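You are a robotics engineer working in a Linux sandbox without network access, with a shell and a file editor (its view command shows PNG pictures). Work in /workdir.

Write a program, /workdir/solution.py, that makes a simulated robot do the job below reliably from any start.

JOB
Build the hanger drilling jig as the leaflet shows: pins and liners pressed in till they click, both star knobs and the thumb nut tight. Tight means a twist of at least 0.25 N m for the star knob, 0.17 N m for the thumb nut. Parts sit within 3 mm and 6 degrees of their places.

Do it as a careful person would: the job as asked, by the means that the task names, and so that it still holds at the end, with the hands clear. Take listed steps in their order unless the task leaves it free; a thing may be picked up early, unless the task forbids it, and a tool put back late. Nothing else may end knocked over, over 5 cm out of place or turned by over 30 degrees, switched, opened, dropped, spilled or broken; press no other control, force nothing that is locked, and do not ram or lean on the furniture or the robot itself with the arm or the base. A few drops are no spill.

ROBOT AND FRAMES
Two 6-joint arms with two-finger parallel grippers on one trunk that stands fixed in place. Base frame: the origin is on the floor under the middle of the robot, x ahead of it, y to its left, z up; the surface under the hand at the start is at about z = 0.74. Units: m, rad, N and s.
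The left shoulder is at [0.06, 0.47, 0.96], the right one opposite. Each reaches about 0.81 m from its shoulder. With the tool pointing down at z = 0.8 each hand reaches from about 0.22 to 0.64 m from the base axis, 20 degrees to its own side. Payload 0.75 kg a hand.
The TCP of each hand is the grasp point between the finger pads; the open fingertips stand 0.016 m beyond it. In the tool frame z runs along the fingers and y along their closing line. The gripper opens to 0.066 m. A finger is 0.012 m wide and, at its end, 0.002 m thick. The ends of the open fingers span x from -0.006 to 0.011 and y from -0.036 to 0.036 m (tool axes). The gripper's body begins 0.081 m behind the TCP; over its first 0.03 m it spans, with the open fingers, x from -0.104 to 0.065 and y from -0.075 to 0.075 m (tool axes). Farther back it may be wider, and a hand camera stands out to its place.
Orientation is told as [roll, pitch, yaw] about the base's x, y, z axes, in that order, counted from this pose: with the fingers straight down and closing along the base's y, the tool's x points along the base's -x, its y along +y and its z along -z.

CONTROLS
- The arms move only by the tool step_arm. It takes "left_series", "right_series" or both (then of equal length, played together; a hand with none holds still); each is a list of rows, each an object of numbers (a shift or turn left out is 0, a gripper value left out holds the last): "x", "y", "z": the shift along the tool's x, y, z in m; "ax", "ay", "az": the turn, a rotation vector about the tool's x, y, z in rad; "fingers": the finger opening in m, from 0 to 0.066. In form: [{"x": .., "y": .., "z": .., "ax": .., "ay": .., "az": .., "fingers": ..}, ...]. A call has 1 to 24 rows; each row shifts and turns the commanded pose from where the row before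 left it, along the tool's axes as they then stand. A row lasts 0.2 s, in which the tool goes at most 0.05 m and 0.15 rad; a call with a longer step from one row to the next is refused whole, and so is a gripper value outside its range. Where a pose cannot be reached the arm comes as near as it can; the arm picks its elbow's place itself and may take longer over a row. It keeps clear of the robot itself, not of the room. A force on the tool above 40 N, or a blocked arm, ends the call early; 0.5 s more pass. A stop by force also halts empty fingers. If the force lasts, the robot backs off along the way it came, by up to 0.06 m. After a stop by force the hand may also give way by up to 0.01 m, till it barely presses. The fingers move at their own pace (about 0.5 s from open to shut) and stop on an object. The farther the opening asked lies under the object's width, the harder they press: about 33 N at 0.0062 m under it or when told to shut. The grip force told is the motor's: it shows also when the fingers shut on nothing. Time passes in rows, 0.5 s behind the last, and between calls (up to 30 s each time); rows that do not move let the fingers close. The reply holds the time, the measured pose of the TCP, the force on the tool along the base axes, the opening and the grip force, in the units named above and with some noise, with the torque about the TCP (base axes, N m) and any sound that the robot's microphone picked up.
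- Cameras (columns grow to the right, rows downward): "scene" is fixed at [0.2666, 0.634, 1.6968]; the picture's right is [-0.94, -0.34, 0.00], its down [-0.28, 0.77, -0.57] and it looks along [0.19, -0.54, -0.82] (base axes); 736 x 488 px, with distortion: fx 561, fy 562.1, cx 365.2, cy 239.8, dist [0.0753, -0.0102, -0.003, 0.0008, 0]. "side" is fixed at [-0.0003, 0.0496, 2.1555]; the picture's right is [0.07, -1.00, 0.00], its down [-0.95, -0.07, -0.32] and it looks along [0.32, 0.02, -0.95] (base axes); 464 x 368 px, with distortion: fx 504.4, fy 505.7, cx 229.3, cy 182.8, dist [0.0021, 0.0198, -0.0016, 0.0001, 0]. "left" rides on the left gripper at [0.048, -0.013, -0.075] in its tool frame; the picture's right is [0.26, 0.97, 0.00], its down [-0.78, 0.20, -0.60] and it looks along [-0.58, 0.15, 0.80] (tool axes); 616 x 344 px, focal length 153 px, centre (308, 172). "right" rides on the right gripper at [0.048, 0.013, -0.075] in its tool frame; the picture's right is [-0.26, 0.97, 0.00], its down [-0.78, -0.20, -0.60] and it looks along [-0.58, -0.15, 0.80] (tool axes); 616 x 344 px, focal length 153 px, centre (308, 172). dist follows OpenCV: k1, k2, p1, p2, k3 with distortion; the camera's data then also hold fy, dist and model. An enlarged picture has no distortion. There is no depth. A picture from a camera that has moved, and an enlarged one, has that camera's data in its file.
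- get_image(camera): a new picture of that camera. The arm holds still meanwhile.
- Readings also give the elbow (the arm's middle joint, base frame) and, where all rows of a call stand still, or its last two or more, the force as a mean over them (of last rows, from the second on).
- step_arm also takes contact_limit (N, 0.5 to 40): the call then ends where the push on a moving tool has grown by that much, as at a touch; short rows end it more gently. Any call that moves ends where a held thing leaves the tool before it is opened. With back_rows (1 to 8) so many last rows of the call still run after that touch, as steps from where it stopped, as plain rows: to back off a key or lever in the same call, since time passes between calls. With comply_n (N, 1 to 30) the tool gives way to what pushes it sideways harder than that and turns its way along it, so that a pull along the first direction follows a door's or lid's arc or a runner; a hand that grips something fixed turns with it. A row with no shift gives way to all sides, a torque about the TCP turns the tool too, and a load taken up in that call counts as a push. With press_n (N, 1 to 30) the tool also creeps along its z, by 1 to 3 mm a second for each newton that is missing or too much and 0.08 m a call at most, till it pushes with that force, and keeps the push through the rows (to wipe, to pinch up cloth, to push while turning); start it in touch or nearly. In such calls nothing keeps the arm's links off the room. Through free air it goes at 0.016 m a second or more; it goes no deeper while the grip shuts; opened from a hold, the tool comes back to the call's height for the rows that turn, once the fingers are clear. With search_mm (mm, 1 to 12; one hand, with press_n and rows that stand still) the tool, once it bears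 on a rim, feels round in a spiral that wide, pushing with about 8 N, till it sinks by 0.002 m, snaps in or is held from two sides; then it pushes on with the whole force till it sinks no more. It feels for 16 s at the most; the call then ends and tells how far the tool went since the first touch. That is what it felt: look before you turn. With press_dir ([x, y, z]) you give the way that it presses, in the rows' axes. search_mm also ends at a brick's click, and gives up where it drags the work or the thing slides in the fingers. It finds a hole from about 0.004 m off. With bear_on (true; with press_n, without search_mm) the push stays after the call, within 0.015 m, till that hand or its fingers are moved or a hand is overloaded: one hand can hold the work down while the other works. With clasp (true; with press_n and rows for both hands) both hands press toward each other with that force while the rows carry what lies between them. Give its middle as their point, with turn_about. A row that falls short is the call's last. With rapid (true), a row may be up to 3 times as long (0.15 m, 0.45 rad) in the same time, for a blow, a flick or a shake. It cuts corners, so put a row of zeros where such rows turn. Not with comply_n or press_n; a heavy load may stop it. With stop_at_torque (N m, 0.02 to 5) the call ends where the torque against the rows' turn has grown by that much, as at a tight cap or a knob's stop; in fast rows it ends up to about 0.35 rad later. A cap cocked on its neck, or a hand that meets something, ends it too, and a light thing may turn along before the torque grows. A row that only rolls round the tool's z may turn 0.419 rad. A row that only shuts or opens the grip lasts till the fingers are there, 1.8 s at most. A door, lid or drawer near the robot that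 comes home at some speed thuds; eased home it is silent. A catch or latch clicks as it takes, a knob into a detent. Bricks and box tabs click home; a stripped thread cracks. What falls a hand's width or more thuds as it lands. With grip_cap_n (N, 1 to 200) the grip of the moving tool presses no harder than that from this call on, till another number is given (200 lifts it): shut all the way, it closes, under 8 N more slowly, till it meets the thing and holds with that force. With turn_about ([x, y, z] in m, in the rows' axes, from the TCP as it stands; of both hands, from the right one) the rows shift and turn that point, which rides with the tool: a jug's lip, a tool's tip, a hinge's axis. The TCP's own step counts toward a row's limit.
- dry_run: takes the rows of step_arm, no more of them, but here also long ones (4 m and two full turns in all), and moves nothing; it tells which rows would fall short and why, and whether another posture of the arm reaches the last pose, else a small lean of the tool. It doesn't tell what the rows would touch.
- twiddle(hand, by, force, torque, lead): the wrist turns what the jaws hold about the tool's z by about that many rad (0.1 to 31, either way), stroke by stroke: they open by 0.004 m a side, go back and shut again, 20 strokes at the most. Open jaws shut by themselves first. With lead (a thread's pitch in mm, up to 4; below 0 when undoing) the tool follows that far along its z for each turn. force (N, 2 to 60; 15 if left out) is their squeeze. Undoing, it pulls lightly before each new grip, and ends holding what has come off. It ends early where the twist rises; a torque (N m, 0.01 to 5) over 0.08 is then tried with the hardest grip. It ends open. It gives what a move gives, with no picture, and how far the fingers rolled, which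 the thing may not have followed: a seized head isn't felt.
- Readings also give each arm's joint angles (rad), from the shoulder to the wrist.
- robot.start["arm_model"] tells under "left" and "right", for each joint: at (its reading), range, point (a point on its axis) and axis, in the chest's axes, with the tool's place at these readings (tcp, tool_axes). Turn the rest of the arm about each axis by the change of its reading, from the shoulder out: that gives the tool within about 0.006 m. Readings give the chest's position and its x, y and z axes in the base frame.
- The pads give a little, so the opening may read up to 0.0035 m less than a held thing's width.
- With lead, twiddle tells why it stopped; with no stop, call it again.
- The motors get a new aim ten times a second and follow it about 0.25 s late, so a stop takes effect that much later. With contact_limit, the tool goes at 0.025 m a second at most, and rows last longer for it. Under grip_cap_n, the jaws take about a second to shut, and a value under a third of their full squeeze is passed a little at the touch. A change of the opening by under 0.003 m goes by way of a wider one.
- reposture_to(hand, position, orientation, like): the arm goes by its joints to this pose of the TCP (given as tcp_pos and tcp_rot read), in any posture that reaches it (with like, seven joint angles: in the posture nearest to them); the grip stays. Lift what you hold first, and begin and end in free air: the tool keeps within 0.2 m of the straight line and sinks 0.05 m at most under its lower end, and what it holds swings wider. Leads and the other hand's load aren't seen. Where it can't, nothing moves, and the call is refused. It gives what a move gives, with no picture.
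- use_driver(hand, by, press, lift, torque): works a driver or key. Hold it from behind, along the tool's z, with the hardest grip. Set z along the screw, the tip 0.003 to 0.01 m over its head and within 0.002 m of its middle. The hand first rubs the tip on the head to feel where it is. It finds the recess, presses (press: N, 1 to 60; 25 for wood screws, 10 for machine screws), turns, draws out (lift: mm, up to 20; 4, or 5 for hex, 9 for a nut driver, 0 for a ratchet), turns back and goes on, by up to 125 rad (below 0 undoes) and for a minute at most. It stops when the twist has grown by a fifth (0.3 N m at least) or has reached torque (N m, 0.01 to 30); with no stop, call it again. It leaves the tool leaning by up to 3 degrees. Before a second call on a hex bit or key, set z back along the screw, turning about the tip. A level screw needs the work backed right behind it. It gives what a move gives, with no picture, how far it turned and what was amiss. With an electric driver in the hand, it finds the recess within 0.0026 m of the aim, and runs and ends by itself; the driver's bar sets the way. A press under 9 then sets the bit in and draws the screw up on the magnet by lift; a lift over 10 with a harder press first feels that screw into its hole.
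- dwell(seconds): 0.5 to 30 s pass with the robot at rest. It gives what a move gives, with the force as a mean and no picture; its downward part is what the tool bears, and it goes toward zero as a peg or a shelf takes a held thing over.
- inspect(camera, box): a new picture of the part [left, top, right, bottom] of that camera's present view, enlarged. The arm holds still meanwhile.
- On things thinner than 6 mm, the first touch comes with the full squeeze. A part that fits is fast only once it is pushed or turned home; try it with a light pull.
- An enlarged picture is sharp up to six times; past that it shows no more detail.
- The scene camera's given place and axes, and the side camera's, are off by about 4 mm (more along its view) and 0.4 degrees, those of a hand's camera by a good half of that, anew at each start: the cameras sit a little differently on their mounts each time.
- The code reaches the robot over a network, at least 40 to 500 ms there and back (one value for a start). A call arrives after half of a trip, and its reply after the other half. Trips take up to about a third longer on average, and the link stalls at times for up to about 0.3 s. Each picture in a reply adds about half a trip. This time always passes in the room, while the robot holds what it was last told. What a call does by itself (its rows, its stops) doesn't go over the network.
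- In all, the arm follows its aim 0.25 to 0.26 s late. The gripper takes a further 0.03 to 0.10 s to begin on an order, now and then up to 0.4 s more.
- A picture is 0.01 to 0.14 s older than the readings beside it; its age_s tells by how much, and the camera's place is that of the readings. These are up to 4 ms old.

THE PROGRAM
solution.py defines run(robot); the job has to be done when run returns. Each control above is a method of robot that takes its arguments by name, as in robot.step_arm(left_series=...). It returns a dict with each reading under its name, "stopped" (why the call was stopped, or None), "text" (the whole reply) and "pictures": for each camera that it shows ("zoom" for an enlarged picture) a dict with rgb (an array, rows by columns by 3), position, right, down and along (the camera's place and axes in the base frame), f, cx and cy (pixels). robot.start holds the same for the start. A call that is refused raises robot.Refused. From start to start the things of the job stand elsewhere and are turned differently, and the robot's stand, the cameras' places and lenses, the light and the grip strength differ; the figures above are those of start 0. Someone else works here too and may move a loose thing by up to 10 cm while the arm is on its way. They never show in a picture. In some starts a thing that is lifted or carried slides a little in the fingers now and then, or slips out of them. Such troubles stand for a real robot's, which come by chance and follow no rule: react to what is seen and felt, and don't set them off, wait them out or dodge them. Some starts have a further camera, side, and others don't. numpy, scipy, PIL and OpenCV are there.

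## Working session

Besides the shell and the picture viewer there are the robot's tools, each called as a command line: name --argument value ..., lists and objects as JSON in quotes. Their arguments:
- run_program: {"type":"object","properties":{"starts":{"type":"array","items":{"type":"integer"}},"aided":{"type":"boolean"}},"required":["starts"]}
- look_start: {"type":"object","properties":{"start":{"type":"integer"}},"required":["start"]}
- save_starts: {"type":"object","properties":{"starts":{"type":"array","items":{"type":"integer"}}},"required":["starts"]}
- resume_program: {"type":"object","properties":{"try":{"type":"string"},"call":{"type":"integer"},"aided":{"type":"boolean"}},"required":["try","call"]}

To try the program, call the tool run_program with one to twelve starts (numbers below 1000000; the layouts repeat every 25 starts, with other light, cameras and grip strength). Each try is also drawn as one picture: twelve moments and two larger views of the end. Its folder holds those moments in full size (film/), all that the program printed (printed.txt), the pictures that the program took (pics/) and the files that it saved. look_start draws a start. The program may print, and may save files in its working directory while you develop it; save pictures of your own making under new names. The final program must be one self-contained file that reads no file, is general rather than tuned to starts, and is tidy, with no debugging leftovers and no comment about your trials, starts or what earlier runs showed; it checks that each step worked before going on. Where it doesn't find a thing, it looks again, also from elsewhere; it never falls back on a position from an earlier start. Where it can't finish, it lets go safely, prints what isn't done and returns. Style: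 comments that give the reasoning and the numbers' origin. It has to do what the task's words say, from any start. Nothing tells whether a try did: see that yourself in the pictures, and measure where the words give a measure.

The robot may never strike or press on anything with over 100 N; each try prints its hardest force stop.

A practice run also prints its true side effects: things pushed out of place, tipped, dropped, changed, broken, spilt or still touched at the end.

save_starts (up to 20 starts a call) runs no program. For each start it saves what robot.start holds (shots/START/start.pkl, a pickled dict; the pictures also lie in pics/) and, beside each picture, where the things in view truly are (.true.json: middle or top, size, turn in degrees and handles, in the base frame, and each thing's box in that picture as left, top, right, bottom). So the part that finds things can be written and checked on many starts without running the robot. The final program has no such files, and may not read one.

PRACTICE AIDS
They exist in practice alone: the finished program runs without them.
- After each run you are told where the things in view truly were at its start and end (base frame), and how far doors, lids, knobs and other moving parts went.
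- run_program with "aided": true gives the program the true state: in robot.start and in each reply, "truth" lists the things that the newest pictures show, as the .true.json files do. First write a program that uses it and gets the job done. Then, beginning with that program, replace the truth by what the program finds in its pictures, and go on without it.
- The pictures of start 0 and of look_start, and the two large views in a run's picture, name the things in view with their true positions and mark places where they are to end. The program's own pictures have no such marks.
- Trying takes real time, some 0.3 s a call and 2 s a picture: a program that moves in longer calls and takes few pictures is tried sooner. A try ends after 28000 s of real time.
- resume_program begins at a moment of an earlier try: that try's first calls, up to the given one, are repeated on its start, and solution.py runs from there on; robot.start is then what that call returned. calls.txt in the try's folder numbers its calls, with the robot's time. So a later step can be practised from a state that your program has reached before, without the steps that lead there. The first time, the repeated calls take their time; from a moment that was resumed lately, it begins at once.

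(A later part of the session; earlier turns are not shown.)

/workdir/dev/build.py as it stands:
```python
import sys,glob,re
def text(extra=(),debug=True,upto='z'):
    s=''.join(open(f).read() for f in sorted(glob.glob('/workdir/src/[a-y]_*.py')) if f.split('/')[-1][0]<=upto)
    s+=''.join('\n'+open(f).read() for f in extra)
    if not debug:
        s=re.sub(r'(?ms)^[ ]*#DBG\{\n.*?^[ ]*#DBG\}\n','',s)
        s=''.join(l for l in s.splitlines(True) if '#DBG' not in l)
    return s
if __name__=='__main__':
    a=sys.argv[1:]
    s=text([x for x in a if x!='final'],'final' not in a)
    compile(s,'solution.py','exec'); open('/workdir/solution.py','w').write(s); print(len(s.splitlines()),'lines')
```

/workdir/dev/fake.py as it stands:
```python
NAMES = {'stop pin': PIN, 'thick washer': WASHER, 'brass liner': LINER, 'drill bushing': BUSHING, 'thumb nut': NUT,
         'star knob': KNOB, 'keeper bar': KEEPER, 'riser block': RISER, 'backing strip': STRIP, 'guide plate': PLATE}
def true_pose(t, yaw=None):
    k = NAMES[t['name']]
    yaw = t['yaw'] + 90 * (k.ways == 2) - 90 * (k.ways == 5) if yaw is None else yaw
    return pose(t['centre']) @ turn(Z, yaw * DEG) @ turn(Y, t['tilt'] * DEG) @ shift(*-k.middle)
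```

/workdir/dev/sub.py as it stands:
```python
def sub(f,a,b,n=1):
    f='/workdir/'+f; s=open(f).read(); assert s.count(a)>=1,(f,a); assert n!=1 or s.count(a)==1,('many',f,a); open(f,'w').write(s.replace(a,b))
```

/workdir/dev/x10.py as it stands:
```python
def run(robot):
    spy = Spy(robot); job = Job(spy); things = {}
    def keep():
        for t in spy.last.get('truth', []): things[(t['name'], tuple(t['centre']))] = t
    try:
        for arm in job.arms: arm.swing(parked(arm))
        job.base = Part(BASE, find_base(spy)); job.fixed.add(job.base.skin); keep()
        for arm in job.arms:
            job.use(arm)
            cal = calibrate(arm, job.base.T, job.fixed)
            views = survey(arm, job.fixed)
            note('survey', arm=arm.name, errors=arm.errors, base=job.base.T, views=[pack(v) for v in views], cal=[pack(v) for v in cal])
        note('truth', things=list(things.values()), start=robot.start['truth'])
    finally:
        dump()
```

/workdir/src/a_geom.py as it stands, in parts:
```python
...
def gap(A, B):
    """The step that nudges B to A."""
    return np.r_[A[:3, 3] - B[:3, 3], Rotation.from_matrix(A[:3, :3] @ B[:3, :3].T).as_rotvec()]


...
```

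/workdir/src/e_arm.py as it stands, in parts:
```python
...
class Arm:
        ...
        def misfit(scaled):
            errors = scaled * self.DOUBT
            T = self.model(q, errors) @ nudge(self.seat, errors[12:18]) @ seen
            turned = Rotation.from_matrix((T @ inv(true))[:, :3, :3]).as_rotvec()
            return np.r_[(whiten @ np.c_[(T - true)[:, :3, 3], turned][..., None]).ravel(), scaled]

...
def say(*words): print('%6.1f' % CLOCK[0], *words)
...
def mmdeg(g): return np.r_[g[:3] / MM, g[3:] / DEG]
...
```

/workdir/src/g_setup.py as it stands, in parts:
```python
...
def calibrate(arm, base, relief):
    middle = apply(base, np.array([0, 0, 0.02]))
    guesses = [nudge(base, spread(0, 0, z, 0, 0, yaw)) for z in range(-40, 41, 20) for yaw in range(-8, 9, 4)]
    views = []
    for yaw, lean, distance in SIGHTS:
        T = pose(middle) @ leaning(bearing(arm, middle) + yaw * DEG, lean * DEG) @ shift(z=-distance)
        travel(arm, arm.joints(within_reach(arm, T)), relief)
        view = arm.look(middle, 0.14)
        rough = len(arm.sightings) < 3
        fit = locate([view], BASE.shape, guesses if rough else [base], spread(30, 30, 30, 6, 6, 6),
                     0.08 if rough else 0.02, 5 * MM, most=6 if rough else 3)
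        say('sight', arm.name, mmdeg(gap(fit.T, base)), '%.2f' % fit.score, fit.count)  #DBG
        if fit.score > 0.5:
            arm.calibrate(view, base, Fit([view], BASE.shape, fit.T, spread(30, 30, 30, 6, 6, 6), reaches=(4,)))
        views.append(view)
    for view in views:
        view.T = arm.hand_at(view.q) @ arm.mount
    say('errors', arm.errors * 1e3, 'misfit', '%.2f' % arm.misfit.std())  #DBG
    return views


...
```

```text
truly, at the end (base frame, m): backing strip middle [0.311, 0.166, 0.746], turned 23.0 degrees; guide plate middle [0.529, 0.213, 0.758], turned -24.0 degrees; riser block middle [0.501, 0.351, 0.764], turned -80.0 degrees; thick washer middle [0.518, -0.344, 0.744], turned -49.0 degrees; drill bushing middle [0.59, -0.338, 0.758], turned 174.0 degrees; riser block middle [0.316, 0.332, 0.764], turned -156.0 degrees; thick washer middle [0.289, -0.146, 0.744], turned 174.0 degrees; drill bushing middle [0.31, -0.261, 0.758], turned -100.0 degrees; keeper bar middle [0.356, -0.026, 0.751], turned -173.0 degrees; stop pin middle [0.491, 0.011, 0.766], turned -176.0 degrees; star knob middle [0.415, -0.32, 0.754], turned 124.0 degrees; brass liner middle [0.603, -0.282, 0.75], turned -94.0 degrees; stop pin middle [0.421, 0.032, 0.76], turned -64.0 degrees; star knob middle [0.706, -0.309, 0.754], turned -150.0 degrees; brass liner middle [0.439, -0.111, 0.75], turned -43.0 degrees; thumb nut middle [0.39, -0.138, 0.749], turned 15.0 degrees
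   5.2 base [531.   23.5 743.9   0.6  -0.2   0.2] 0.627088770330306
   9.4 sight left [-24.3  -2.7   0.8  -2.    3.9   1.2] 0.81 1520
  13.1 sight left [ 0.1  1.2  1.4  0.2 -0.   0.2] 0.82 1655
  16.9 sight left [ 1.5  1.3  2.4  0.2 -0.4  0.3] 0.83 1628
  20.4 sight left [-1.6  0.7 -0.1  0.1  0.2 -0.1] 0.82 1364
  22.9 sight left [-0.3 -1.4 -0.1 -0.4  0.2 -0.1] 0.80 1408
  25.6 sight left [-0.4  0.  -0.2 -0.   0.1 -0. ] 0.80 1463
  28.0 sight left [ 0.6  0.   0.4  0.1 -0.1 -0. ] 0.80 1541
  30.8 sight left [ 2.4  2.   0.2  0.3 -0.3  0.5] 0.77 1603
  30.8 errors [ 20.9   3.6  -5.1 -76.3 -27.1  16.4   5.6  -0.1  -3.4   1.9  -2.3  -2.5   1.5  -0.6   1.6  -0.8   5.6  -0.1   7.5  -4.   -0.9] misfit 1.29
  47.6 sight right [-17.5 -11.4  -1.8  -0.2   2.4  -1.1] 0.85 1536
  51.3 sight right [-0.   0.7  1.  -0.  -0.1  0. ] 0.87 1630
  55.5 sight right [ 0.8 -0.6 -0.5  0.2 -0.1  0. ] 0.86 1490
  58.6 sight right [-0.   0.3  0.4  0.1  0.1  0. ] 0.84 1314
  61.3 sight right [ 0.1 -0.3  0.6 -0.1  0.1 -0.1] 0.86 1433
  63.9 sight right [ 0.1  0.2  0.1 -0.   0.1  0. ] 0.85 1193
  66.0 sight right [-0.3  0.3 -0.3  0.2 -0.1  0.1] 0.85 1612
  68.8 sight right [ 0.4 -0.3 -0.5 -0.  -0.2 -0.1] 0.83 1586
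  68.8 errors [ 11.   12.   -8.1 -21.  -33.1  -5.7   3.7   0.2  -0.   -1.9  -5.5   1.3  -1.5  -0.7   2.2   0.2   1.8  -0.    1.1   1.    1.2] misfit 0.44
  80.5 real seconds 112

start 109: the program ran to its end; ended at 75 s after 66 calls; force stops 0; side effects: none; picture: runs/033_start109/film.png
truly, at the start (base frame, m): backing strip middle [0.339, 0.116, 0.746], turned 0.0 degrees; guide plate middle [0.506, 0.352, 0.758], turned 122.0 degrees; riser block middle [0.284, 0.112, 0.764], turned 177.0 degrees; thick washer middle [0.287, -0.035, 0.744], turned -138.0 degrees; drill bushing middle [0.414, 0.142, 0.758], turned -32.0 degrees; riser block middle [0.317, 0.235, 0.764], turned 99.0 degrees; thick washer middle [0.387, -0.002, 0.744], turned -127.0 degrees; drill bushing middle [0.458, -0.291, 0.758], turned -57.0 degrees; keeper bar middle [0.266, -0.173, 0.751], turned -9.0 degrees; stop pin middle [0.34, 0.083, 0.772], turned 97.0 degrees; star knob middle [0.354, -0.26, 0.754], turned -163.0 degrees; brass liner middle [0.668, -0.191, 0.75], turned -47.0 degrees; stop pin middle [0.647, 0.111, 0.76], turned -4.0 degrees; star knob middle [0.37, -0.153, 0.754], turned 141.0 degrees; brass liner middle [0.516, -0.277, 0.75], turned 154.0 degrees; thumb nut middle [0.359, -0.061, 0.749], turned 42.0 degrees
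truly, at the end (base frame, m): backing strip middle [0.339, 0.116, 0.746], turned 0.0 degrees; guide plate middle [0.506, 0.352, 0.758], turned 122.0 degrees; riser block middle [0.284, 0.112, 0.764], turned 177.0 degrees; thick washer middle [0.287, -0.035, 0.744], turned -138.0 degrees; drill bushing middle [0.414, 0.142, 0.758], turned -32.0 degrees; riser block middle [0.317, 0.235, 0.764], turned 99.0 degrees; thick washer middle [0.387, -0.002, 0.744], turned -127.0 degrees; drill bushing middle [0.458, -0.291, 0.758], turned -57.0 degrees; keeper bar middle [0.266, -0.173, 0.751], turned -9.0 degrees; stop pin middle [0.34, 0.083, 0.772], turned 97.0 degrees; star knob middle [0.354, -0.26, 0.754], turned -163.0 degrees; brass liner middle [0.668, -0.191, 0.75], turned -47.0 degrees; stop pin middle [0.647, 0.111, 0.76], turned -4.0 degrees; star knob middle [0.37, -0.153, 0.754], turned 141.0 degrees; brass liner middle [0.516, -0.277, 0.75], turned 154.0 degrees; thumb nut middle [0.359, -0.061, 0.749], turned 42.0 degrees
   4.7 base [520.   74.5 737.1  -0.1   0.3  -0.3] 0.7779007922188166
   8.8 sight left [-2.8 -7.3  2.9 -1.3  0.4  2.4] 0.79 1619
  12.4 sight left [ 0.3  0.1  0.6  0.2 -0.2  0.2] 0.78 1687
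  16.4 sight left [ 0.4 -3.1  0.5 -0.1 -0.3  0. ] 0.80 1555
  19.8 sight left [-0.1 -0.6  0.5  0.1  0.1  0.1] 0.77 1406
  22.3 sight left [ 0.  -0.  -0.2 -0.1 -0.2 -0. ] 0.75 1534
  24.8 sight left [-0.6  0.3  0.1 -0.   0.1  0. ] 0.77 1426
  27.0 sight left [-0.6 -0.2 -0.6  0.2  0.  -0. ] 0.76 1493
  29.6 sight left [ 1.4 -0.4  1.2 -0.1 -0.3 -0. ] 0.75 1540
  29.6 errors [  4.    1.2   5.5  -1.4   4.1 -41.4   4.    5.8  -0.1  -0.3  -1.9  -0.5  -2.8   2.2   0.9   1.3   1.6   0.1  -1.6  -4.8  -0.5] misfit 0.51
  45.1 sight right [  1.9 -17.9  -8.8  -1.9   1.2  -1.1] 0.85 1581
  48.7 sight right [ 0.   1.1 -0.5  0.2  0.2  0.4] 0.87 1612
  52.4 sight right [-2.4  1.1 -0.2 -0.1  0.1  0.2] 0.87 1531
  55.3 sight right [ 0.7 -1.6  0.1  0.  -0.   0. ] 0.86 1163
  57.6 sight right [ 0.4  0.2  0.5 -0.  -0.1  0.1] 0.87 1436
  60.0 sight right [-0.4 -0.2  0.4 -0.1  0.1  0. ] 0.86 1124
  61.9 sight right [ 0.1  0.7 -0.4  0.2 -0.1  0. ] 0.86 1595
  64.7 sight right [ 0.1 -0.5 -0.6 -0.   0.  -0.1] 0.84 1573
  64.7 errors [-10.7   6.2  -4.1  22.5 -41.3 -34.8 -12.7   5.    0.9   0.9  -1.7  -1.3   0.1   0.   -2.5  -0.8   2.7  -0.3  -1.6   5.4   2.8] misfit 0.50
  74.8 real seconds 107

start 111: the program ran to its end; ended at 65 s after 66 calls; force stops 0; side effects: none; picture: runs/033_start111/film.png
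truly, at the start (base frame, m): backing strip middle [0.353, 0.198, 0.746], turned -30.0 degrees; guide plate middle [0.536, 0.286, 0.758], turned 88.0 degrees; riser block middle [0.29, 0.383, 0.764], turned -145.0 degrees; thick washer middle [0.368, -0.157, 0.744], turned -27.0 degrees; drill bushing middle [0.411, 0.085, 0.758], turned 41.0 degrees; riser block middle [0.41, 0.329, 0.764], turned -75.0 degrees; thick washer middle [0.406, -0.236, 0.744], turned 169.0 degrees; drill bushing middle [0.305, -0.146, 0.758], turned -151.0 degrees; keeper bar middle [0.334, 0.008, 0.751], turned 158.0 degrees; stop pin middle [0.58, -0.064, 0.76], turned 162.0 degrees; star knob middle [0.385, -0.102, 0.754], turned 0.0 degrees; brass liner middle [0.651, -0.247, 0.75], turned 108.0 degrees; stop pin middle [0.374, -0.221, 0.748], turned 62.0 degrees; star knob middle [0.327, -0.228, 0.754], turned -37.0 degrees; brass liner middle [0.442, -0.08, 0.75], turned 134.0 degrees; thumb nut middle [0.514, -0.251, 0.749], turned 25.0 degrees
truly, at the end (base frame, m): backing strip middle [0.353, 0.198, 0.746], turned -30.0 degrees; guide plate middle [0.536, 0.286, 0.758], turned 88.0 degrees; riser block middle [0.29, 0.383, 0.764], turned -145.0 degrees; thick washer middle [0.368, -0.157, 0.744], turned -27.0 degrees; drill bushing middle [0.411, 0.085, 0.758], turned 41.0 degrees; riser block middle [0.41, 0.329, 0.764], turned -75.0 degrees; thick washer middle [0.406, -0.236, 0.744], turned 169.0 degrees; drill bushing middle [0.305, -0.146, 0.758], turned -151.0 degrees; keeper bar middle [0.334, 0.008, 0.751], turned 158.0 degrees; stop pin middle [0.58, -0.064, 0.76], turned 162.0 degrees; star knob middle [0.385, -0.102, 0.754], turned 0.0 degrees; brass liner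 middle [0.651, -0.247, 0.75], turned 108.0 degrees; stop pin middle [0.374, -0.221, 0.748], turned 62.0 degrees; star knob middle [0.327, -0.228, 0.754], turned -37.0 degrees; brass liner middle [0.442, -0.08, 0.75], turned 134.0 degrees; thumb nut middle [0.514, -0.251, 0.749], turned 25.0 degrees
   4.0 base [518.4  83.  740.8   0.2   0.   -0.2] 0.7558039898065181
   7.5 sight left [ 11.5 -21.7   6.   -0.   -2.6  -1.7] 0.79 1647
  10.9 sight left [-0.7  3.5 -1.9  0.7 -0.2  0.4] 0.75 1682
  14.4 sight left [ 2.2  3.   2.2  0.  -0.3  0. ] 0.78 1572
  17.8 sight left [-2.3 -2.1  1.1 -0.2  0.2  0.1] 0.76 1402
  20.0 sight left [-0.7  0.9 -0.7  0.1 -0.1  0.1] 0.74 1487
  22.1 sight left [-1.3  0.2 -0.3  0.3  0.   0.1] 0.76 1464
  24.1 sight left [-0.4  0.5  0.2  0.2  0.2  0.4] 0.73 1517
  26.4 sight left [ 1.2  2.5 -0.6  0.1 -0.1  0.4] 0.73 1571
  26.4 errors [  0.9  -7.3 -10.4   8.9  44.3  30.9   5.5  14.2  -1.9   3.4  11.3  -0.1   3.1   0.7  -2.5   2.5  -2.7  -0.4   0.6  -2.2  -1.9] misfit 0.99
  39.8 sight right [ -2.9 -22.8   0.6  -0.2   1.   -1.4] 0.84 1544
  43.0 sight right [0.7 1.1 1.5 0.3 0.3 0.3] 0.86 1625
  46.1 sight right [ 2.9 -1.7 -1.   0.   0.1  0.4] 0.85 1552
  48.9 sight right [ 2.4 -2.7 -0.1 -0.4 -0.2  0. ] 0.85 1136
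  51.0 sight right [-1.3  0.7 -0.3 -0.1  0.3  0. ] 0.86 1472
  53.2 sight right [-1.9 -0.9  0.  -0.2  0.1 -0.1] 0.85 1033
  54.8 sight right [-1.4  0.  -1.3 -0.1 -0.2  0.3] 0.85 1524
  57.1 sight right [-1.4  0.7  0.1  0.2  0.1 -0.1] 0.84 1531
  57.1 errors [ -5.5   7.9 -10.9  -2.3 -15.2 -31.2 -10.3  14.4   1.8  -1.8   5.2  -0.7  -5.5  -0.1   4.6  -1.7  -0.2  -0.4 -10.7   4.5   3.7] misfit 1.10
  65.0 real seconds 104

start 112: the program ran to its end; ended at 83 s after 66 calls; force stops 0; side effects: none; picture: runs/033_start112/film.png
truly, at the start (base frame, m): backing strip middle [0.331, 0.081, 0.746], turned -24.0 degrees; guide plate middle [0.521, 0.201, 0.758], turned 49.0 degrees; riser block middle [0.352, 0.227, 0.764], turned -6.0 degrees; thick washer middle [0.428, -0.227, 0.744], turned -178.0 degrees; drill bushing middle [0.722, -0.269, 0.758], turned 24.0 degrees; riser block middle [0.366, -0.17, 0.764], turned 35.0 degrees; thick washer middle [0.276, -0.102, 0.744], turned 133.0 degrees; drill bushing middle [0.294, -0.214, 0.758], turned 4.0 degrees; keeper bar middle [0.349, -0.281, 0.751], turned 101.0 degrees; stop pin middle [0.576, -0.154, 0.759], turned -103.0 degrees; star knob middle [0.414, -0.012, 0.754], turned -95.0 degrees; brass liner middle [0.36, -0.052, 0.75], turned 94.0 degrees; stop pin middle [0.489, -0.35, 0.76], turned -14.0 degrees; star knob middle [0.533, -0.43, 0.754], turned -110.0 degrees; brass liner middle [0.42, -0.369, 0.75], turned -11.0 degrees; thumb nut middle [0.616, -0.407, 0.749], turned 9.0 degrees
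truly, at the end (base frame, m): backing strip middle [0.331, 0.081, 0.746], turned -24.0 degrees; guide plate middle [0.521, 0.201, 0.758], turned 49.0 degrees; riser block middle [0.352, 0.227, 0.764], turned -6.0 degrees; thick washer middle [0.428, -0.227, 0.744], turned -178.0 degrees; drill bushing middle [0.722, -0.269, 0.758], turned 24.0 degrees; riser block middle [0.366, -0.17, 0.764], turned 35.0 degrees; thick washer middle [0.276, -0.102, 0.744], turned 133.0 degrees; drill bushing middle [0.294, -0.214, 0.758], turned 4.0 degrees; keeper bar middle [0.349, -0.281, 0.751], turned 101.0 degrees; stop pin middle [0.576, -0.154, 0.759], turned -103.0 degrees; star knob middle [0.414, -0.012, 0.754], turned -95.0 degrees; brass liner middle [0.36, -0.052, 0.75], turned 94.0 degrees; stop pin middle [0.489, -0.35, 0.76], turned -14.0 degrees; star knob middle [0.533, -0.43, 0.754], turned -110.0 degrees; brass liner middle [0.42, -0.369, 0.75], turned -11.0 degrees; thumb nut middle [0.616, -0.407, 0.749], turned 9.0 degrees
   4.5 base [519.6 -35.4 741.1  -0.1   0.   -0.1] 0.8192373385882977
   8.9 sight left [ 8.8 11.7 -0.9  2.2 -1.9 -0.3] 0.81 1621
  12.7 sight left [-0.2  0.3  1.   0.   0.1  0.1] 0.80 1635
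  16.6 sight left [-0.6 -2.   0.8 -0.3 -0.1  0.1] 0.79 1635
  20.2 sight left [-0.7  1.3  0.7  0.4  0.2  0. ] 0.82 1213
  22.8 sight left [ 0.1 -0.8 -0.5 -0.2 -0.1 -0.2] 0.79 1415
  25.4 sight left [ 0.1  0.9  0.4  0.  -0.2 -0.1] 0.80 1311
  27.6 sight left [-0.3  0.2  0.5  0.1 -0.1  0. ] 0.80 1491
  30.5 sight left [ 0.4  0.3  0.4 -0.  -0.   0.1] 0.75 1584
  30.5 errors [-12.5  -1.1   2.1  53.7  -1.4 -14.   -0.2  -1.4  -0.4  -3.2  -0.5   1.5   0.2   0.5   1.3   2.9  -2.7   0.    2.8  -1.8   0.7] misfit 0.68
  48.0 sight right [ 8.2  0.1 -2.6 -2.  -1.7  1.5] 0.84 1681
  51.6 sight right [ 0.7 -1.2 -0.9 -0.1 -0.1 -0.2] 0.85 1659
  55.8 sight right [-0.2  2.1 -0.2 -0.3  0.  -0.2] 0.86 1525
  59.0 sight right [-0.1  0.2 -0.1  0.1 -0.1 -0. ] 0.83 1545
  61.6 sight right [-0.3 -0.1  0.1  0.1 -0.   0. ] 0.84 1458
  64.3 sight right [ 0.2  0.   0.1 -0.1 -0.1 -0.1] 0.83 1393
  66.5 sight right [ 0.2  0.1 -0.1  0.  -0.1  0. ] 0.85 1604
  69.3 sight right [ 0.9 -0.4  0.4  0.1 -0.  -0. ] 0.83 1577
  69.3 errors [-9.3 -3.4  4.1 35.2  0.5 11.   1.  -6.5 -0.4  4.2  1.4 -1.1  1.1  1.7 -1.9 -3.7 -0.7 -0.1 -0.7 -4.3 -2.2] misfit 0.42
  81.8 real seconds 112

start 113: the program ran to its end; ended at 87 s after 66 calls; force stops 0; side effects: none; picture: runs/033_start113/film.png
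truly, at the start (base frame, m): backing strip middle [0.358, -0.033, 0.746], turned 12.0 degrees; guide plate middle [0.498, 0.169, 0.758], turned -10.0 degrees; riser block middle [0.336, 0.131, 0.764], turned 40.0 degrees; thick washer middle [0.318, -0.381, 0.744], turned 77.0 degrees; drill bushing middle [0.615, -0.003, 0.758], turned 74.0 degrees; riser block middle [0.3, 0.273, 0.764], turned -93.0 degrees; thick washer middle [0.278, 0.013, 0.744], turned 110.0 degrees; drill bushing middle [0.299, -0.143, 0.758], turned 10.0 degrees; keeper bar middle [0.312, -0.309, 0.751], turned -36.0 degrees; stop pin middle [0.534, -0.183, 0.748], turned -180.0 degrees; star knob middle [0.682, -0.237, 0.754], turned -166.0 degrees; brass liner middle [0.377, -0.158, 0.75], turned -69.0 degrees; stop pin middle [0.486, -0.031, 0.766], turned 134.0 degrees; star knob middle [0.365, -0.236, 0.754], turned -76.0 degrees; brass liner middle [0.474, -0.366, 0.75], turned -37.0 degrees; thumb nut middle [0.373, -0.39, 0.749], turned -179.0 degrees
truly, at the end (base frame, m): backing strip middle [0.358, -0.033, 0.746], turned 12.0 degrees; guide plate middle [0.498, 0.169, 0.758], turned -10.0 degrees; riser block middle [0.336, 0.131, 0.764], turned 40.0 degrees; thick washer middle [0.318, -0.381, 0.744], turned 77.0 degrees; drill bushing middle [0.615, -0.003, 0.758], turned 74.0 degrees; riser block middle [0.3, 0.273, 0.764], turned -93.0 degrees; thick washer middle [0.278, 0.013, 0.744], turned 110.0 degrees; drill bushing middle [0.299, -0.143, 0.758], turned 10.0 degrees; keeper bar middle [0.312, -0.309, 0.751], turned -36.0 degrees; stop pin middle [0.534, -0.183, 0.748], turned -180.0 degrees; star knob middle [0.682, -0.237, 0.754], turned -166.0 degrees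; brass liner middle [0.377, -0.158, 0.75], turned -69.0 degrees; stop pin middle [0.486, -0.031, 0.766], turned 134.0 degrees; star knob middle [0.365, -0.236, 0.754], turned -76.0 degrees; brass liner middle [0.474, -0.366, 0.75], turned -37.0 degrees; thumb nut middle [0.373, -0.39, 0.749], turned -179.0 degrees
   4.7 base [525.4 -33.8 739.1  -0.1  -0.1  -0.2] 0.8442216791667218
   8.9 sight left [-14.9   6.1   3.3  -0.6   1.5   1.2] 0.82 1576
  13.0 sight left [ 0.6 -0.6  2.7  0.2 -0.1  0.2] 0.84 1634
  17.0 sight left [-2.  -4.  -0.5 -0.2 -0.  -0. ] 0.82 1625
  20.5 sight left [-0.3  0.7  0.2  0.3  0.2  0. ] 0.83 1202
  23.4 sight left [-0.2 -0.7 -0.6 -0.2  0.1 -0.1] 0.80 1432
  26.3 sight left [-0.1  0.5  0.2 -0.1 -0.1 -0.1] 0.80 1295
  28.8 sight left [ 0.1  0.3 -0.4  0.1 -0.1  0. ] 0.81 1460
  31.8 sight left [-0.2 -0.8  0.2 -0.1 -0.1  0. ] 0.77 1585
  31.8 errors [  8.8   2.9   3.3 -17.3 -11.  -11.5   7.3  -2.2  -0.9   1.1  -5.2  -1.1  -2.4   1.6   4.7   1.7  -1.9  -0.1   2.2  -1.4   1.9] misfit 0.50
  50.3 sight right [-4.  -3.1 -3.6 -2.  -0.3  2.2] 0.80 1601
  54.5 sight right [ 0.6 -0.  -0.2  0.1 -0.1 -0. ] 0.83 1659
  58.6 sight right [-0.   0.8  0.1  0.  -0.1 -0. ] 0.82 1510
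  62.3 sight right [-0.   0.4  0.1  0.2  0.   0. ] 0.77 1524
  65.2 sight right [0.2 0.1 0.3 0.  0.  0. ] 0.82 1432
  68.0 sight right [ 0.1  0.4  0.  -0.1 -0.  -0. ] 0.81 1344
  70.3 sight right [ 0.2  0.5 -0.5  0.1 -0.2  0.1] 0.83 1563
  73.3 sight right [ 0.3 -0.2 -0.5 -0.  -0.1 -0. ] 0.81 1536
  73.3 errors [-10.6   0.6   3.5  15.9 -22.3  27.9  -1.8  -2.6  -0.1   0.4  -2.   -1.3  -0.1   0.2  -0.5  -2.    1.3   0.2  -1.   -1.7   0.3] misfit 0.46
  86.2 real seconds 126

start 115: the program ran to its end; ended at 75 s after 66 calls; force stops 0; side effects: none; picture: runs/033_start115/film.png
truly, at the start (base frame, m): backing strip middle [0.323, 0.099, 0.746], turned 72.0 degrees; guide plate middle [0.537, 0.198, 0.758], turned -99.0 degrees; riser block middle [0.411, 0.221, 0.764], turned -15.0 degrees; thick washer middle [0.405, -0.018, 0.744], turned 9.0 degrees; drill bushing middle [0.335, -0.142, 0.758], turned 84.0 degrees; riser block middle [0.324, 0.221, 0.764], turned -84.0 degrees; thick washer middle [0.423, -0.35, 0.744], turned 17.0 degrees; drill bushing middle [0.394, -0.12, 0.758], turned 169.0 degrees; keeper bar middle [0.308, -0.233, 0.751], turned 109.0 degrees; stop pin middle [0.41, -0.189, 0.76], turned -91.0 degrees; star knob middle [0.508, -0.406, 0.754], turned -39.0 degrees; brass liner middle [0.341, 0.078, 0.762], turned 59.0 degrees; stop pin middle [0.621, -0.134, 0.76], turned 143.0 degrees; star knob middle [0.722, -0.328, 0.754], turned 165.0 degrees; brass liner middle [0.615, -0.381, 0.75], turned 113.0 degrees; thumb nut middle [0.499, -0.169, 0.749], turned -63.0 degrees
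truly, at the end (base frame, m): backing strip middle [0.323, 0.099, 0.746], turned 72.0 degrees; guide plate middle [0.537, 0.198, 0.758], turned -99.0 degrees; riser block middle [0.411, 0.221, 0.764], turned -15.0 degrees; thick washer middle [0.405, -0.018, 0.744], turned 9.0 degrees; drill bushing middle [0.335, -0.142, 0.758], turned 84.0 degrees; riser block middle [0.324, 0.221, 0.764], turned -84.0 degrees; thick washer middle [0.423, -0.35, 0.744], turned 17.0 degrees; drill bushing middle [0.394, -0.12, 0.758], turned 169.0 degrees; keeper bar middle [0.308, -0.233, 0.751], turned 109.0 degrees; stop pin middle [0.41, -0.189, 0.76], turned -91.0 degrees; star knob middle [0.508, -0.406, 0.754], turned -39.0 degrees; brass liner middle [0.341, 0.078, 0.762], turned 59.0 degrees; stop pin middle [0.621, -0.134, 0.76], turned 143.0 degrees; star knob middle [0.722, -0.328, 0.754], turned 165.0 degrees; brass liner middle [0.615, -0.381, 0.75], turned 113.0 degrees; thumb nut middle [0.499, -0.169, 0.749], turned -63.0 degrees
   4.3 base [514.8 -26.1 734.7   0.4   0.2  -0.1] 0.7982887846632892
   8.3 sight left [ 1.   2.2 -6.2 -0.5  2.4  3.4] 0.78 1605
  12.2 sight left [-0.7  1.  -1.6  0.1  0.1 -0. ] 0.80 1633
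  15.9 sight left [ 2.4  1.   1.6  0.1 -0.7  0.2] 0.77 1652
  18.9 sight left [-0.8 -0.2  1.2  0.1  0.   0.1] 0.79 1255
  21.4 sight left [ 0.3  0.3 -0.5  0.1 -0.1 -0. ] 0.78 1419
  24.0 sight left [-0.   0.5  0.2  0.  -0.2  0. ] 0.75 1328
  26.0 sight left [-0.  -0.  -0.   0.1 -0.   0.2] 0.75 1545
  28.7 sight left [-0.1  0.   0.   0.  -0.1  0.1] 0.75 1606
  28.7 errors [  6.6  -4.2  -6.3 -13.5 -19.4 -59.9  -8.7   4.8  -1.7  -2.7   7.7  -0.8   0.2  -0.1  -0.5  -1.1   3.6   0.4   0.5   0.2  -0.4] misfit 0.47
  44.1 sight right [12.4  1.5  3.5 -0.5 -2.4  0.4] 0.81 1675
  47.4 sight right [-0.3 -0.5 -0.4  0.2 -0.   0.1] 0.84 1656
  50.8 sight right [ 0.8 -3.6 -0.2 -0.1 -0.1 -0. ] 0.84 1504
  54.0 sight right [ 0.4 -0.2 -0.3 -0.  -0.1 -0. ] 0.79 1479
  56.5 sight right [-0.9 -0.1  0.   0.1  0.1  0. ] 0.81 1419
  59.0 sight right [ 0.1  0.6  0.1 -0.1 -0.1 -0. ] 0.81 1351
  61.0 sight right [-0.2  0.  -0.5  0.1 -0.2  0.1] 0.83 1510
  63.9 sight right [ 3.7 -2.3  1.2  0.6  0.3 -0.2] 0.83 1555
  63.9 errors [-10.    0.3  -6.7  29.7  34.6 -10.7  -3.1   2.7   0.2   6.    7.6  -1.2  -1.   -2.1   0.6   3.   -2.    0.2   0.2  -8.8   0.4] misfit 1.75
  74.3 real seconds 108
```

```bash
cd /workdir; python3 - <<'E'
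import sys; sys.path.insert(0,'dev')
from sub import sub
sub('src/g_setup.py',"        say('sight', arm.name, mmdeg(gap(fit.T, base)), '%.2f' % fit.score, fit.count)  #DBG\n","")
sub('src/g_setup.py',"say('errors', arm.errors * 1e3, 'misfit', '%.2f' % arm.misfit.std())","say('misfit', '%.2f' % arm.misfit.std(), len(arm.sightings))")
E
python3 dev/build.py dev/fake.py dev/common.py dev/x10.py
```

```text
1656 lines
```

run_program --starts '[116,102,110,114,117,118,119]' --aided true

```text
start 116: the program ran to its end; ended at 90 s after 66 calls; force stops 0; side effects: none; picture: runs/034_start116/film.png
truly, at the start (base frame, m): backing strip middle [0.309, 0.192, 0.746], turned -177.0 degrees; guide plate middle [0.517, 0.27, 0.758], turned -32.0 degrees; riser block middle [0.313, 0.35, 0.764], turned 96.0 degrees; thick washer middle [0.391, 0.121, 0.744], turned 135.0 degrees; drill bushing middle [0.473, -0.189, 0.763], turned -53.0 degrees; riser block middle [0.399, 0.009, 0.764], turned -15.0 degrees; thick washer middle [0.398, -0.069, 0.744], turned 3.0 degrees; drill bushing middle [0.488, -0.058, 0.758], turned -88.0 degrees; keeper bar middle [0.402, -0.266, 0.751], turned -61.0 degrees; stop pin middle [0.579, -0.245, 0.76], turned -30.0 degrees; star knob middle [0.373, -0.202, 0.754], turned -94.0 degrees; brass liner middle [0.347, -0.001, 0.75], turned 66.0 degrees; stop pin middle [0.563, -0.08, 0.76], turned 99.0 degrees; star knob middle [0.509, -0.311, 0.754], turned 36.0 degrees; brass liner middle [0.682, -0.174, 0.75], turned -146.0 degrees; thumb nut middle [0.268, -0.133, 0.749], turned 144.0 degrees
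truly, at the end (base frame, m): backing strip middle [0.309, 0.192, 0.746], turned -177.0 degrees; guide plate middle [0.517, 0.27, 0.758], turned -32.0 degrees; riser block middle [0.313, 0.35, 0.764], turned 96.0 degrees; thick washer middle [0.391, 0.121, 0.744], turned 135.0 degrees; drill bushing middle [0.473, -0.189, 0.763], turned -53.0 degrees; riser block middle [0.399, 0.009, 0.764], turned -15.0 degrees; thick washer middle [0.398, -0.069, 0.744], turned 3.0 degrees; drill bushing middle [0.488, -0.058, 0.758], turned -88.0 degrees; keeper bar middle [0.402, -0.266, 0.751], turned -61.0 degrees; stop pin middle [0.579, -0.245, 0.76], turned -30.0 degrees; star knob middle [0.373, -0.202, 0.754], turned -94.0 degrees; brass liner middle [0.347, -0.001, 0.75], turned 66.0 degrees; stop pin middle [0.563, -0.08, 0.76], turned 99.0 degrees; star knob middle [0.509, -0.311, 0.754], turned 36.0 degrees; brass liner middle [0.682, -0.174, 0.75], turned -146.0 degrees; thumb nut middle [0.268, -0.133, 0.749], turned 144.0 degrees
   5.2 base [521.2  72.8 740.8   0.2   0.   -0.2] 0.4946497768493038
  31.5 misfit 0.73 8
  74.8 misfit 0.34 8
  88.4 real seconds 98

start 102: the program ran to its end; ended at 66 s after 66 calls; force stops 0; side effects: none; picture: runs/034_start102/film.png
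truly, at the start (base frame, m): backing strip middle [0.324, 0.209, 0.746], turned 70.0 degrees; guide plate middle [0.532, 0.259, 0.758], turned -15.0 degrees; riser block middle [0.297, 0.369, 0.764], turned -29.0 degrees; thick washer middle [0.324, -0.042, 0.744], turned 168.0 degrees; drill bushing middle [0.336, 0.109, 0.758], turned 138.0 degrees; riser block middle [0.32, 0.285, 0.764], turned -82.0 degrees; thick washer middle [0.317, -0.207, 0.744], turned -135.0 degrees; drill bushing middle [0.331, -0.272, 0.758], turned 37.0 degrees; keeper bar middle [0.398, -0.076, 0.751], turned -11.0 degrees; stop pin middle [0.382, 0.136, 0.76], turned 83.0 degrees; star knob middle [0.514, -0.273, 0.754], turned -38.0 degrees; brass liner middle [0.4, -0.178, 0.75], turned -135.0 degrees; stop pin middle [0.483, -0.071, 0.76], turned 0.0 degrees; star knob middle [0.317, 0.017, 0.754], turned 98.0 degrees; brass liner middle [0.371, 0.005, 0.75], turned -107.0 degrees; thumb nut middle [0.324, -0.131, 0.749], turned 83.0 degrees
truly, at the end (base frame, m): backing strip middle [0.324, 0.209, 0.746], turned 70.0 degrees; guide plate middle [0.532, 0.259, 0.758], turned -15.0 degrees; riser block middle [0.297, 0.369, 0.764], turned -29.0 degrees; thick washer middle [0.324, -0.042, 0.744], turned 168.0 degrees; drill bushing middle [0.336, 0.109, 0.758], turned 138.0 degrees; riser block middle [0.32, 0.285, 0.764], turned -82.0 degrees; thick washer middle [0.317, -0.207, 0.744], turned -135.0 degrees; drill bushing middle [0.331, -0.272, 0.758], turned 37.0 degrees; keeper bar middle [0.398, -0.076, 0.751], turned -11.0 degrees; stop pin middle [0.382, 0.136, 0.76], turned 83.0 degrees; star knob middle [0.514, -0.273, 0.754], turned -38.0 degrees; brass liner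 middle [0.4, -0.178, 0.75], turned -135.0 degrees; stop pin middle [0.483, -0.071, 0.76], turned 0.0 degrees; star knob middle [0.317, 0.017, 0.754], turned 98.0 degrees; brass liner middle [0.371, 0.005, 0.75], turned -107.0 degrees; thumb nut middle [0.324, -0.131, 0.749], turned 83.0 degrees
   4.8 base [522.5  77.8 741.2   0.2  -0.1   0. ] 0.848908456763375
  26.0 misfit 0.65 8
  57.5 misfit 0.48 8
  66.1 real seconds 87

start 110: the program ran to its end; ended at 68 s after 66 calls; force stops 0; side effects: none; picture: runs/034_start110/film.png
truly, at the start (base frame, m): backing strip middle [0.329, 0.161, 0.746], turned -143.0 degrees; guide plate middle [0.494, 0.309, 0.758], turned -85.0 degrees; riser block middle [0.344, 0.327, 0.764], turned 132.0 degrees; thick washer middle [0.353, 0.009, 0.744], turned 71.0 degrees; drill bushing middle [0.278, -0.166, 0.758], turned -54.0 degrees; riser block middle [0.304, 0.404, 0.764], turned -135.0 degrees; thick washer middle [0.331, 0.058, 0.744], turned 27.0 degrees; drill bushing middle [0.701, -0.283, 0.758], turned -80.0 degrees; keeper bar middle [0.276, -0.325, 0.751], turned 174.0 degrees; stop pin middle [0.473, -0.3, 0.76], turned 130.0 degrees; star knob middle [0.369, -0.06, 0.754], turned 87.0 degrees; brass liner middle [0.417, 0.021, 0.75], turned -172.0 degrees; stop pin middle [0.433, -0.078, 0.76], turned 14.0 degrees; star knob middle [0.565, -0.326, 0.754], turned -121.0 degrees; brass liner middle [0.335, -0.13, 0.75], turned 141.0 degrees; thumb nut middle [0.412, -0.262, 0.749], turned -28.0 degrees
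truly, at the end (base frame, m): backing strip middle [0.329, 0.161, 0.746], turned -143.0 degrees; guide plate middle [0.494, 0.309, 0.758], turned -85.0 degrees; riser block middle [0.344, 0.327, 0.764], turned 132.0 degrees; thick washer middle [0.353, 0.009, 0.744], turned 71.0 degrees; drill bushing middle [0.278, -0.166, 0.758], turned -54.0 degrees; riser block middle [0.304, 0.404, 0.764], turned -135.0 degrees; thick washer middle [0.331, 0.058, 0.744], turned 27.0 degrees; drill bushing middle [0.701, -0.283, 0.758], turned -80.0 degrees; keeper bar middle [0.276, -0.325, 0.751], turned 174.0 degrees; stop pin middle [0.473, -0.3, 0.76], turned 130.0 degrees; star knob middle [0.369, -0.06, 0.754], turned 87.0 degrees; brass liner middle [0.417, 0.021, 0.75], turned -172.0 degrees; stop pin middle [0.433, -0.078, 0.76], turned 14.0 degrees; star knob middle [0.565, -0.326, 0.754], turned -121.0 degrees; brass liner middle [0.335, -0.13, 0.75], turned 141.0 degrees; thumb nut middle [0.412, -0.262, 0.749], turned -28.0 degrees
   4.5 base [513.1  58.1 736.4  -0.4   0.3   0.2] 0.7954227563505885
  26.3 misfit 0.53 8
  59.2 misfit 0.43 8
  68.2 real seconds 87

start 114: the program ran to its end; ended at 73 s after 66 calls; force stops 0; side effects: none; picture: runs/034_start114/film.png
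truly, at the start (base frame, m): backing strip middle [0.35, 0.185, 0.746], turned -4.0 degrees; guide plate middle [0.497, 0.4, 0.758], turned 1.0 degrees; riser block middle [0.306, 0.301, 0.764], turned -159.0 degrees; thick washer middle [0.262, -0.275, 0.744], turned 123.0 degrees; drill bushing middle [0.62, 0.066, 0.758], turned 61.0 degrees; riser block middle [0.5, 0.286, 0.764], turned -48.0 degrees; thick washer middle [0.62, -0.229, 0.744], turned 27.0 degrees; drill bushing middle [0.343, -0.197, 0.758], turned 21.0 degrees; keeper bar middle [0.356, 0.015, 0.751], turned -92.0 degrees; stop pin middle [0.352, -0.118, 0.76], turned 55.0 degrees; star knob middle [0.334, 0.072, 0.754], turned -114.0 degrees; brass liner middle [0.27, 0.144, 0.75], turned -160.0 degrees; stop pin middle [0.575, -0.242, 0.76], turned 118.0 degrees; star knob middle [0.413, 0.158, 0.754], turned 88.0 degrees; brass liner middle [0.38, -0.059, 0.75], turned 149.0 degrees; thumb nut middle [0.323, -0.045, 0.749], turned -118.0 degrees
truly, at the end (base frame, m): backing strip middle [0.35, 0.185, 0.746], turned -4.0 degrees; guide plate middle [0.497, 0.4, 0.758], turned 1.0 degrees; riser block middle [0.306, 0.301, 0.764], turned -159.0 degrees; thick washer middle [0.262, -0.275, 0.744], turned 123.0 degrees; drill bushing middle [0.62, 0.066, 0.758], turned 61.0 degrees; riser block middle [0.5, 0.286, 0.764], turned -48.0 degrees; thick washer middle [0.62, -0.229, 0.744], turned 27.0 degrees; drill bushing middle [0.343, -0.197, 0.758], turned 21.0 degrees; keeper bar middle [0.356, 0.015, 0.751], turned -92.0 degrees; stop pin middle [0.352, -0.118, 0.76], turned 55.0 degrees; star knob middle [0.334, 0.072, 0.754], turned -114.0 degrees; brass liner middle [0.27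, 0.144, 0.75], turned -160.0 degrees; stop pin middle [0.575, -0.242, 0.76], turned 118.0 degrees; star knob middle [0.413, 0.158, 0.754], turned 88.0 degrees; brass liner middle [0.38, -0.059, 0.75], turned 149.0 degrees; thumb nut middle [0.323, -0.045, 0.749], turned -118.0 degrees
   4.8 base [520.6 115.8 738.2  -0.3   0.1   0.1] 0.7599381452335492
  28.4 misfit 0.46 8
  62.5 misfit 0.42 8
  72.4 real seconds 89

start 117: the program ran to its end; ended at 69 s after 66 calls; force stops 0; side effects: none; picture: runs/034_start117/film.png
truly, at the start (base frame, m): backing strip middle [0.406, 0.042, 0.746], turned 2.0 degrees; guide plate middle [0.58, 0.309, 0.758], turned 7.0 degrees; riser block middle [0.387, 0.268, 0.764], turned 97.0 degrees; thick washer middle [0.433, -0.082, 0.744], turned -146.0 degrees; drill bushing middle [0.601, -0.058, 0.758], turned 91.0 degrees; riser block middle [0.312, 0.116, 0.764], turned 179.0 degrees; thick washer middle [0.483, -0.278, 0.744], turned -160.0 degrees; drill bushing middle [0.413, -0.134, 0.758], turned 18.0 degrees; keeper bar middle [0.402, -0.203, 0.751], turned 83.0 degrees; stop pin middle [0.49, -0.075, 0.76], turned -115.0 degrees; star knob middle [0.408, -0.281, 0.754], turned 118.0 degrees; brass liner middle [0.468, 0.119, 0.75], turned 59.0 degrees; stop pin middle [0.452, 0.019, 0.76], turned 112.0 degrees; star knob middle [0.332, -0.069, 0.754], turned -64.0 degrees; brass liner middle [0.357, 0.032, 0.75], turned -14.0 degrees; thumb nut middle [0.566, -0.253, 0.749], turned -142.0 degrees
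truly, at the end (base frame, m): backing strip middle [0.406, 0.042, 0.746], turned 2.0 degrees; guide plate middle [0.58, 0.309, 0.758], turned 7.0 degrees; riser block middle [0.387, 0.268, 0.764], turned 97.0 degrees; thick washer middle [0.433, -0.082, 0.744], turned -146.0 degrees; drill bushing middle [0.601, -0.058, 0.758], turned 91.0 degrees; riser block middle [0.312, 0.116, 0.764], turned 179.0 degrees; thick washer middle [0.483, -0.278, 0.744], turned -160.0 degrees; drill bushing middle [0.413, -0.134, 0.758], turned 18.0 degrees; keeper bar middle [0.402, -0.203, 0.751], turned 83.0 degrees; stop pin middle [0.49, -0.075, 0.76], turned -115.0 degrees; star knob middle [0.408, -0.281, 0.754], turned 118.0 degrees; brass liner middle [0.468, 0.119, 0.75], turned 59.0 degrees; stop pin middle [0.452, 0.019, 0.76], turned 112.0 degrees; star knob middle [0.332, -0.069, 0.754], turned -64.0 degrees; brass liner middle [0.357, 0.032, 0.75], turned -14.0 degrees; thumb nut middle [0.566, -0.253, 0.749], turned -142.0 degrees
   4.5 base [566.4  70.5 740.5   0.    0.5  -0. ] 0.8399310410628078
  25.6 misfit 0.92 8
  58.8 misfit 0.67 8
  68.2 real seconds 85

start 118: the program ran to its end; ended at 82 s after 66 calls; force stops 0; side effects: none; picture: runs/034_start118/film.png
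truly, at the start (base frame, m): backing strip middle [0.335, 0.176, 0.746], turned 96.0 degrees; guide plate middle [0.529, 0.321, 0.758], turned -7.0 degrees; riser block middle [0.36, 0.303, 0.764], turned 41.0 degrees; thick washer middle [0.294, 0.097, 0.744], turned 131.0 degrees; drill bushing middle [0.619, 0.137, 0.758], turned 75.0 degrees; riser block middle [0.287, 0.313, 0.764], turned -25.0 degrees; thick washer middle [0.398, -0.073, 0.744], turned 119.0 degrees; drill bushing middle [0.349, -0.008, 0.758], turned -6.0 degrees; keeper bar middle [0.391, 0.096, 0.751], turned 8.0 degrees; stop pin middle [0.635, 0.079, 0.76], turned -8.0 degrees; star knob middle [0.518, -0.299, 0.754], turned -86.0 degrees; brass liner middle [0.329, -0.16, 0.75], turned -50.0 degrees; stop pin middle [0.488, -0.09, 0.76], turned -160.0 degrees; star knob middle [0.395, -0.183, 0.754], turned 94.0 degrees; brass liner middle [0.457, -0.296, 0.75], turned 50.0 degrees; thumb nut middle [0.344, -0.085, 0.749], turned -64.0 degrees
truly, at the end (base frame, m): backing strip middle [0.335, 0.176, 0.746], turned 96.0 degrees; guide plate middle [0.529, 0.321, 0.758], turned -7.0 degrees; riser block middle [0.36, 0.303, 0.764], turned 41.0 degrees; thick washer middle [0.294, 0.097, 0.744], turned 131.0 degrees; drill bushing middle [0.619, 0.137, 0.758], turned 75.0 degrees; riser block middle [0.287, 0.313, 0.764], turned -25.0 degrees; thick washer middle [0.398, -0.073, 0.744], turned 119.0 degrees; drill bushing middle [0.349, -0.008, 0.758], turned -6.0 degrees; keeper bar middle [0.391, 0.096, 0.751], turned 8.0 degrees; stop pin middle [0.635, 0.079, 0.76], turned -8.0 degrees; star knob middle [0.518, -0.299, 0.754], turned -86.0 degrees; brass liner middle [0.329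, -0.16, 0.75], turned -50.0 degrees; stop pin middle [0.488, -0.09, 0.76], turned -160.0 degrees; star knob middle [0.395, -0.183, 0.754], turned 94.0 degrees; brass liner middle [0.457, -0.296, 0.75], turned 50.0 degrees; thumb nut middle [0.344, -0.085, 0.749], turned -64.0 degrees
   4.9 base [520.7  75.1 743.6   0.3  -0.2   0.4] 0.7904797002030699
  30.5 misfit 0.74 8
  69.5 misfit 0.59 8
  81.4 real seconds 98

start 119: the program ran to its end; ended at 69 s after 66 calls; force stops 0; side effects: none; picture: runs/034_start119/film.png
truly, at the start (base frame, m): backing strip middle [0.342, 0.112, 0.746], turned 6.0 degrees; guide plate middle [0.486, 0.267, 0.758], turned -178.0 degrees; riser block middle [0.337, 0.352, 0.764], turned 25.0 degrees; thick washer middle [0.329, -0.325, 0.744], turned 159.0 degrees; drill bushing middle [0.623, -0.011, 0.758], turned 114.0 degrees; riser block middle [0.297, 0.269, 0.764], turned -101.0 degrees; thick washer middle [0.322, -0.048, 0.744], turned 163.0 degrees; drill bushing middle [0.343, -0.136, 0.758], turned -163.0 degrees; keeper bar middle [0.275, 0.163, 0.751], turned -149.0 degrees; stop pin middle [0.477, -0.329, 0.76], turned 112.0 degrees; star knob middle [0.666, -0.344, 0.754], turned -153.0 degrees; brass liner middle [0.534, -0.292, 0.75], turned -175.0 degrees; stop pin middle [0.415, -0.035, 0.76], turned 133.0 degrees; star knob middle [0.333, -0.244, 0.754], turned -28.0 degrees; brass liner middle [0.352, 0.004, 0.75], turned -26.0 degrees; thumb nut middle [0.405, -0.248, 0.749], turned 101.0 degrees
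truly, at the end (base frame, m): backing strip middle [0.342, 0.112, 0.746], turned 6.0 degrees; guide plate middle [0.486, 0.267, 0.758], turned -178.0 degrees; riser block middle [0.337, 0.352, 0.764], turned 25.0 degrees; thick washer middle [0.329, -0.325, 0.744], turned 159.0 degrees; drill bushing middle [0.623, -0.011, 0.758], turned 114.0 degrees; riser block middle [0.297, 0.269, 0.764], turned -101.0 degrees; thick washer middle [0.322, -0.048, 0.744], turned 163.0 degrees; drill bushing middle [0.343, -0.136, 0.758], turned -163.0 degrees; keeper bar middle [0.275, 0.163, 0.751], turned -149.0 degrees; stop pin middle [0.477, -0.329, 0.76], turned 112.0 degrees; star knob middle [0.666, -0.344, 0.754], turned -153.0 degrees; brass liner middle [0.534, -0.292, 0.75], turned -175.0 degrees; stop pin middle [0.415, -0.035, 0.76], turned 133.0 degrees; star knob middle [0.333, -0.244, 0.754], turned -28.0 degrees; brass liner middle [0.352, 0.004, 0.75], turned -26.0 degrees; thumb nut middle [0.405, -0.248, 0.749], turned 101.0 degrees
   4.0 base [523.4  30.2 737.5   0.5   0.1   0.2] 0.8281121258486458
  25.8 misfit 0.53 8
  59.0 misfit 0.65 8
  68.3 real seconds 87
```

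```bash
cd /workdir; ls -la --time-style=full-iso runs/033_start1*/log.pkl runs/034*/log.pkl | awk '{print $5,$7,$9}'; du -sh runs; df -h . | tail -1
```

```text
3539777 04:52:38.338603784 runs/033_start100/log.pkl
3420638 04:52:44.942603487 runs/033_start101/log.pkl
3536971 04:53:49.726600578 runs/033_start104/log.pkl
3543386 04:53:05.114602581 runs/033_start105/log.pkl
3274462 04:52:57.966602902 runs/033_start106/log.pkl
3510158 04:53:12.730602239 runs/033_start107/log.pkl
2977840 04:53:41.574941927 runs/033_start108/log.pkl
3090732 04:53:02.738602688 runs/033_start109/log.pkl
2917633 04:53:32.190601365 runs/033_start111/log.pkl
3368181 04:53:42.954600882 runs/033_start112/log.pkl
3096925 04:52:53.270603113 runs/033_start113/log.pkl
3089500 04:53:08.190602443 runs/033_start115/log.pkl
3136807 04:56:09.670594293 runs/034_start102/log.pkl
3110717 04:56:08.146594361 runs/034_start110/log.pkl
3015897 04:56:15.822594017 runs/034_start114/log.pkl
3167900 04:56:46.682592631 runs/034_start116/log.pkl
3599797 04:56:34.962593157 runs/034_start117/log.pkl
3448305 04:56:20.378593812 runs/034_start118/log.pkl
2998502 04:56:36.138593104 runs/034_start119/log.pkl
871M	runs
/dev/vda        252G  2.4G   79G   3% /
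```

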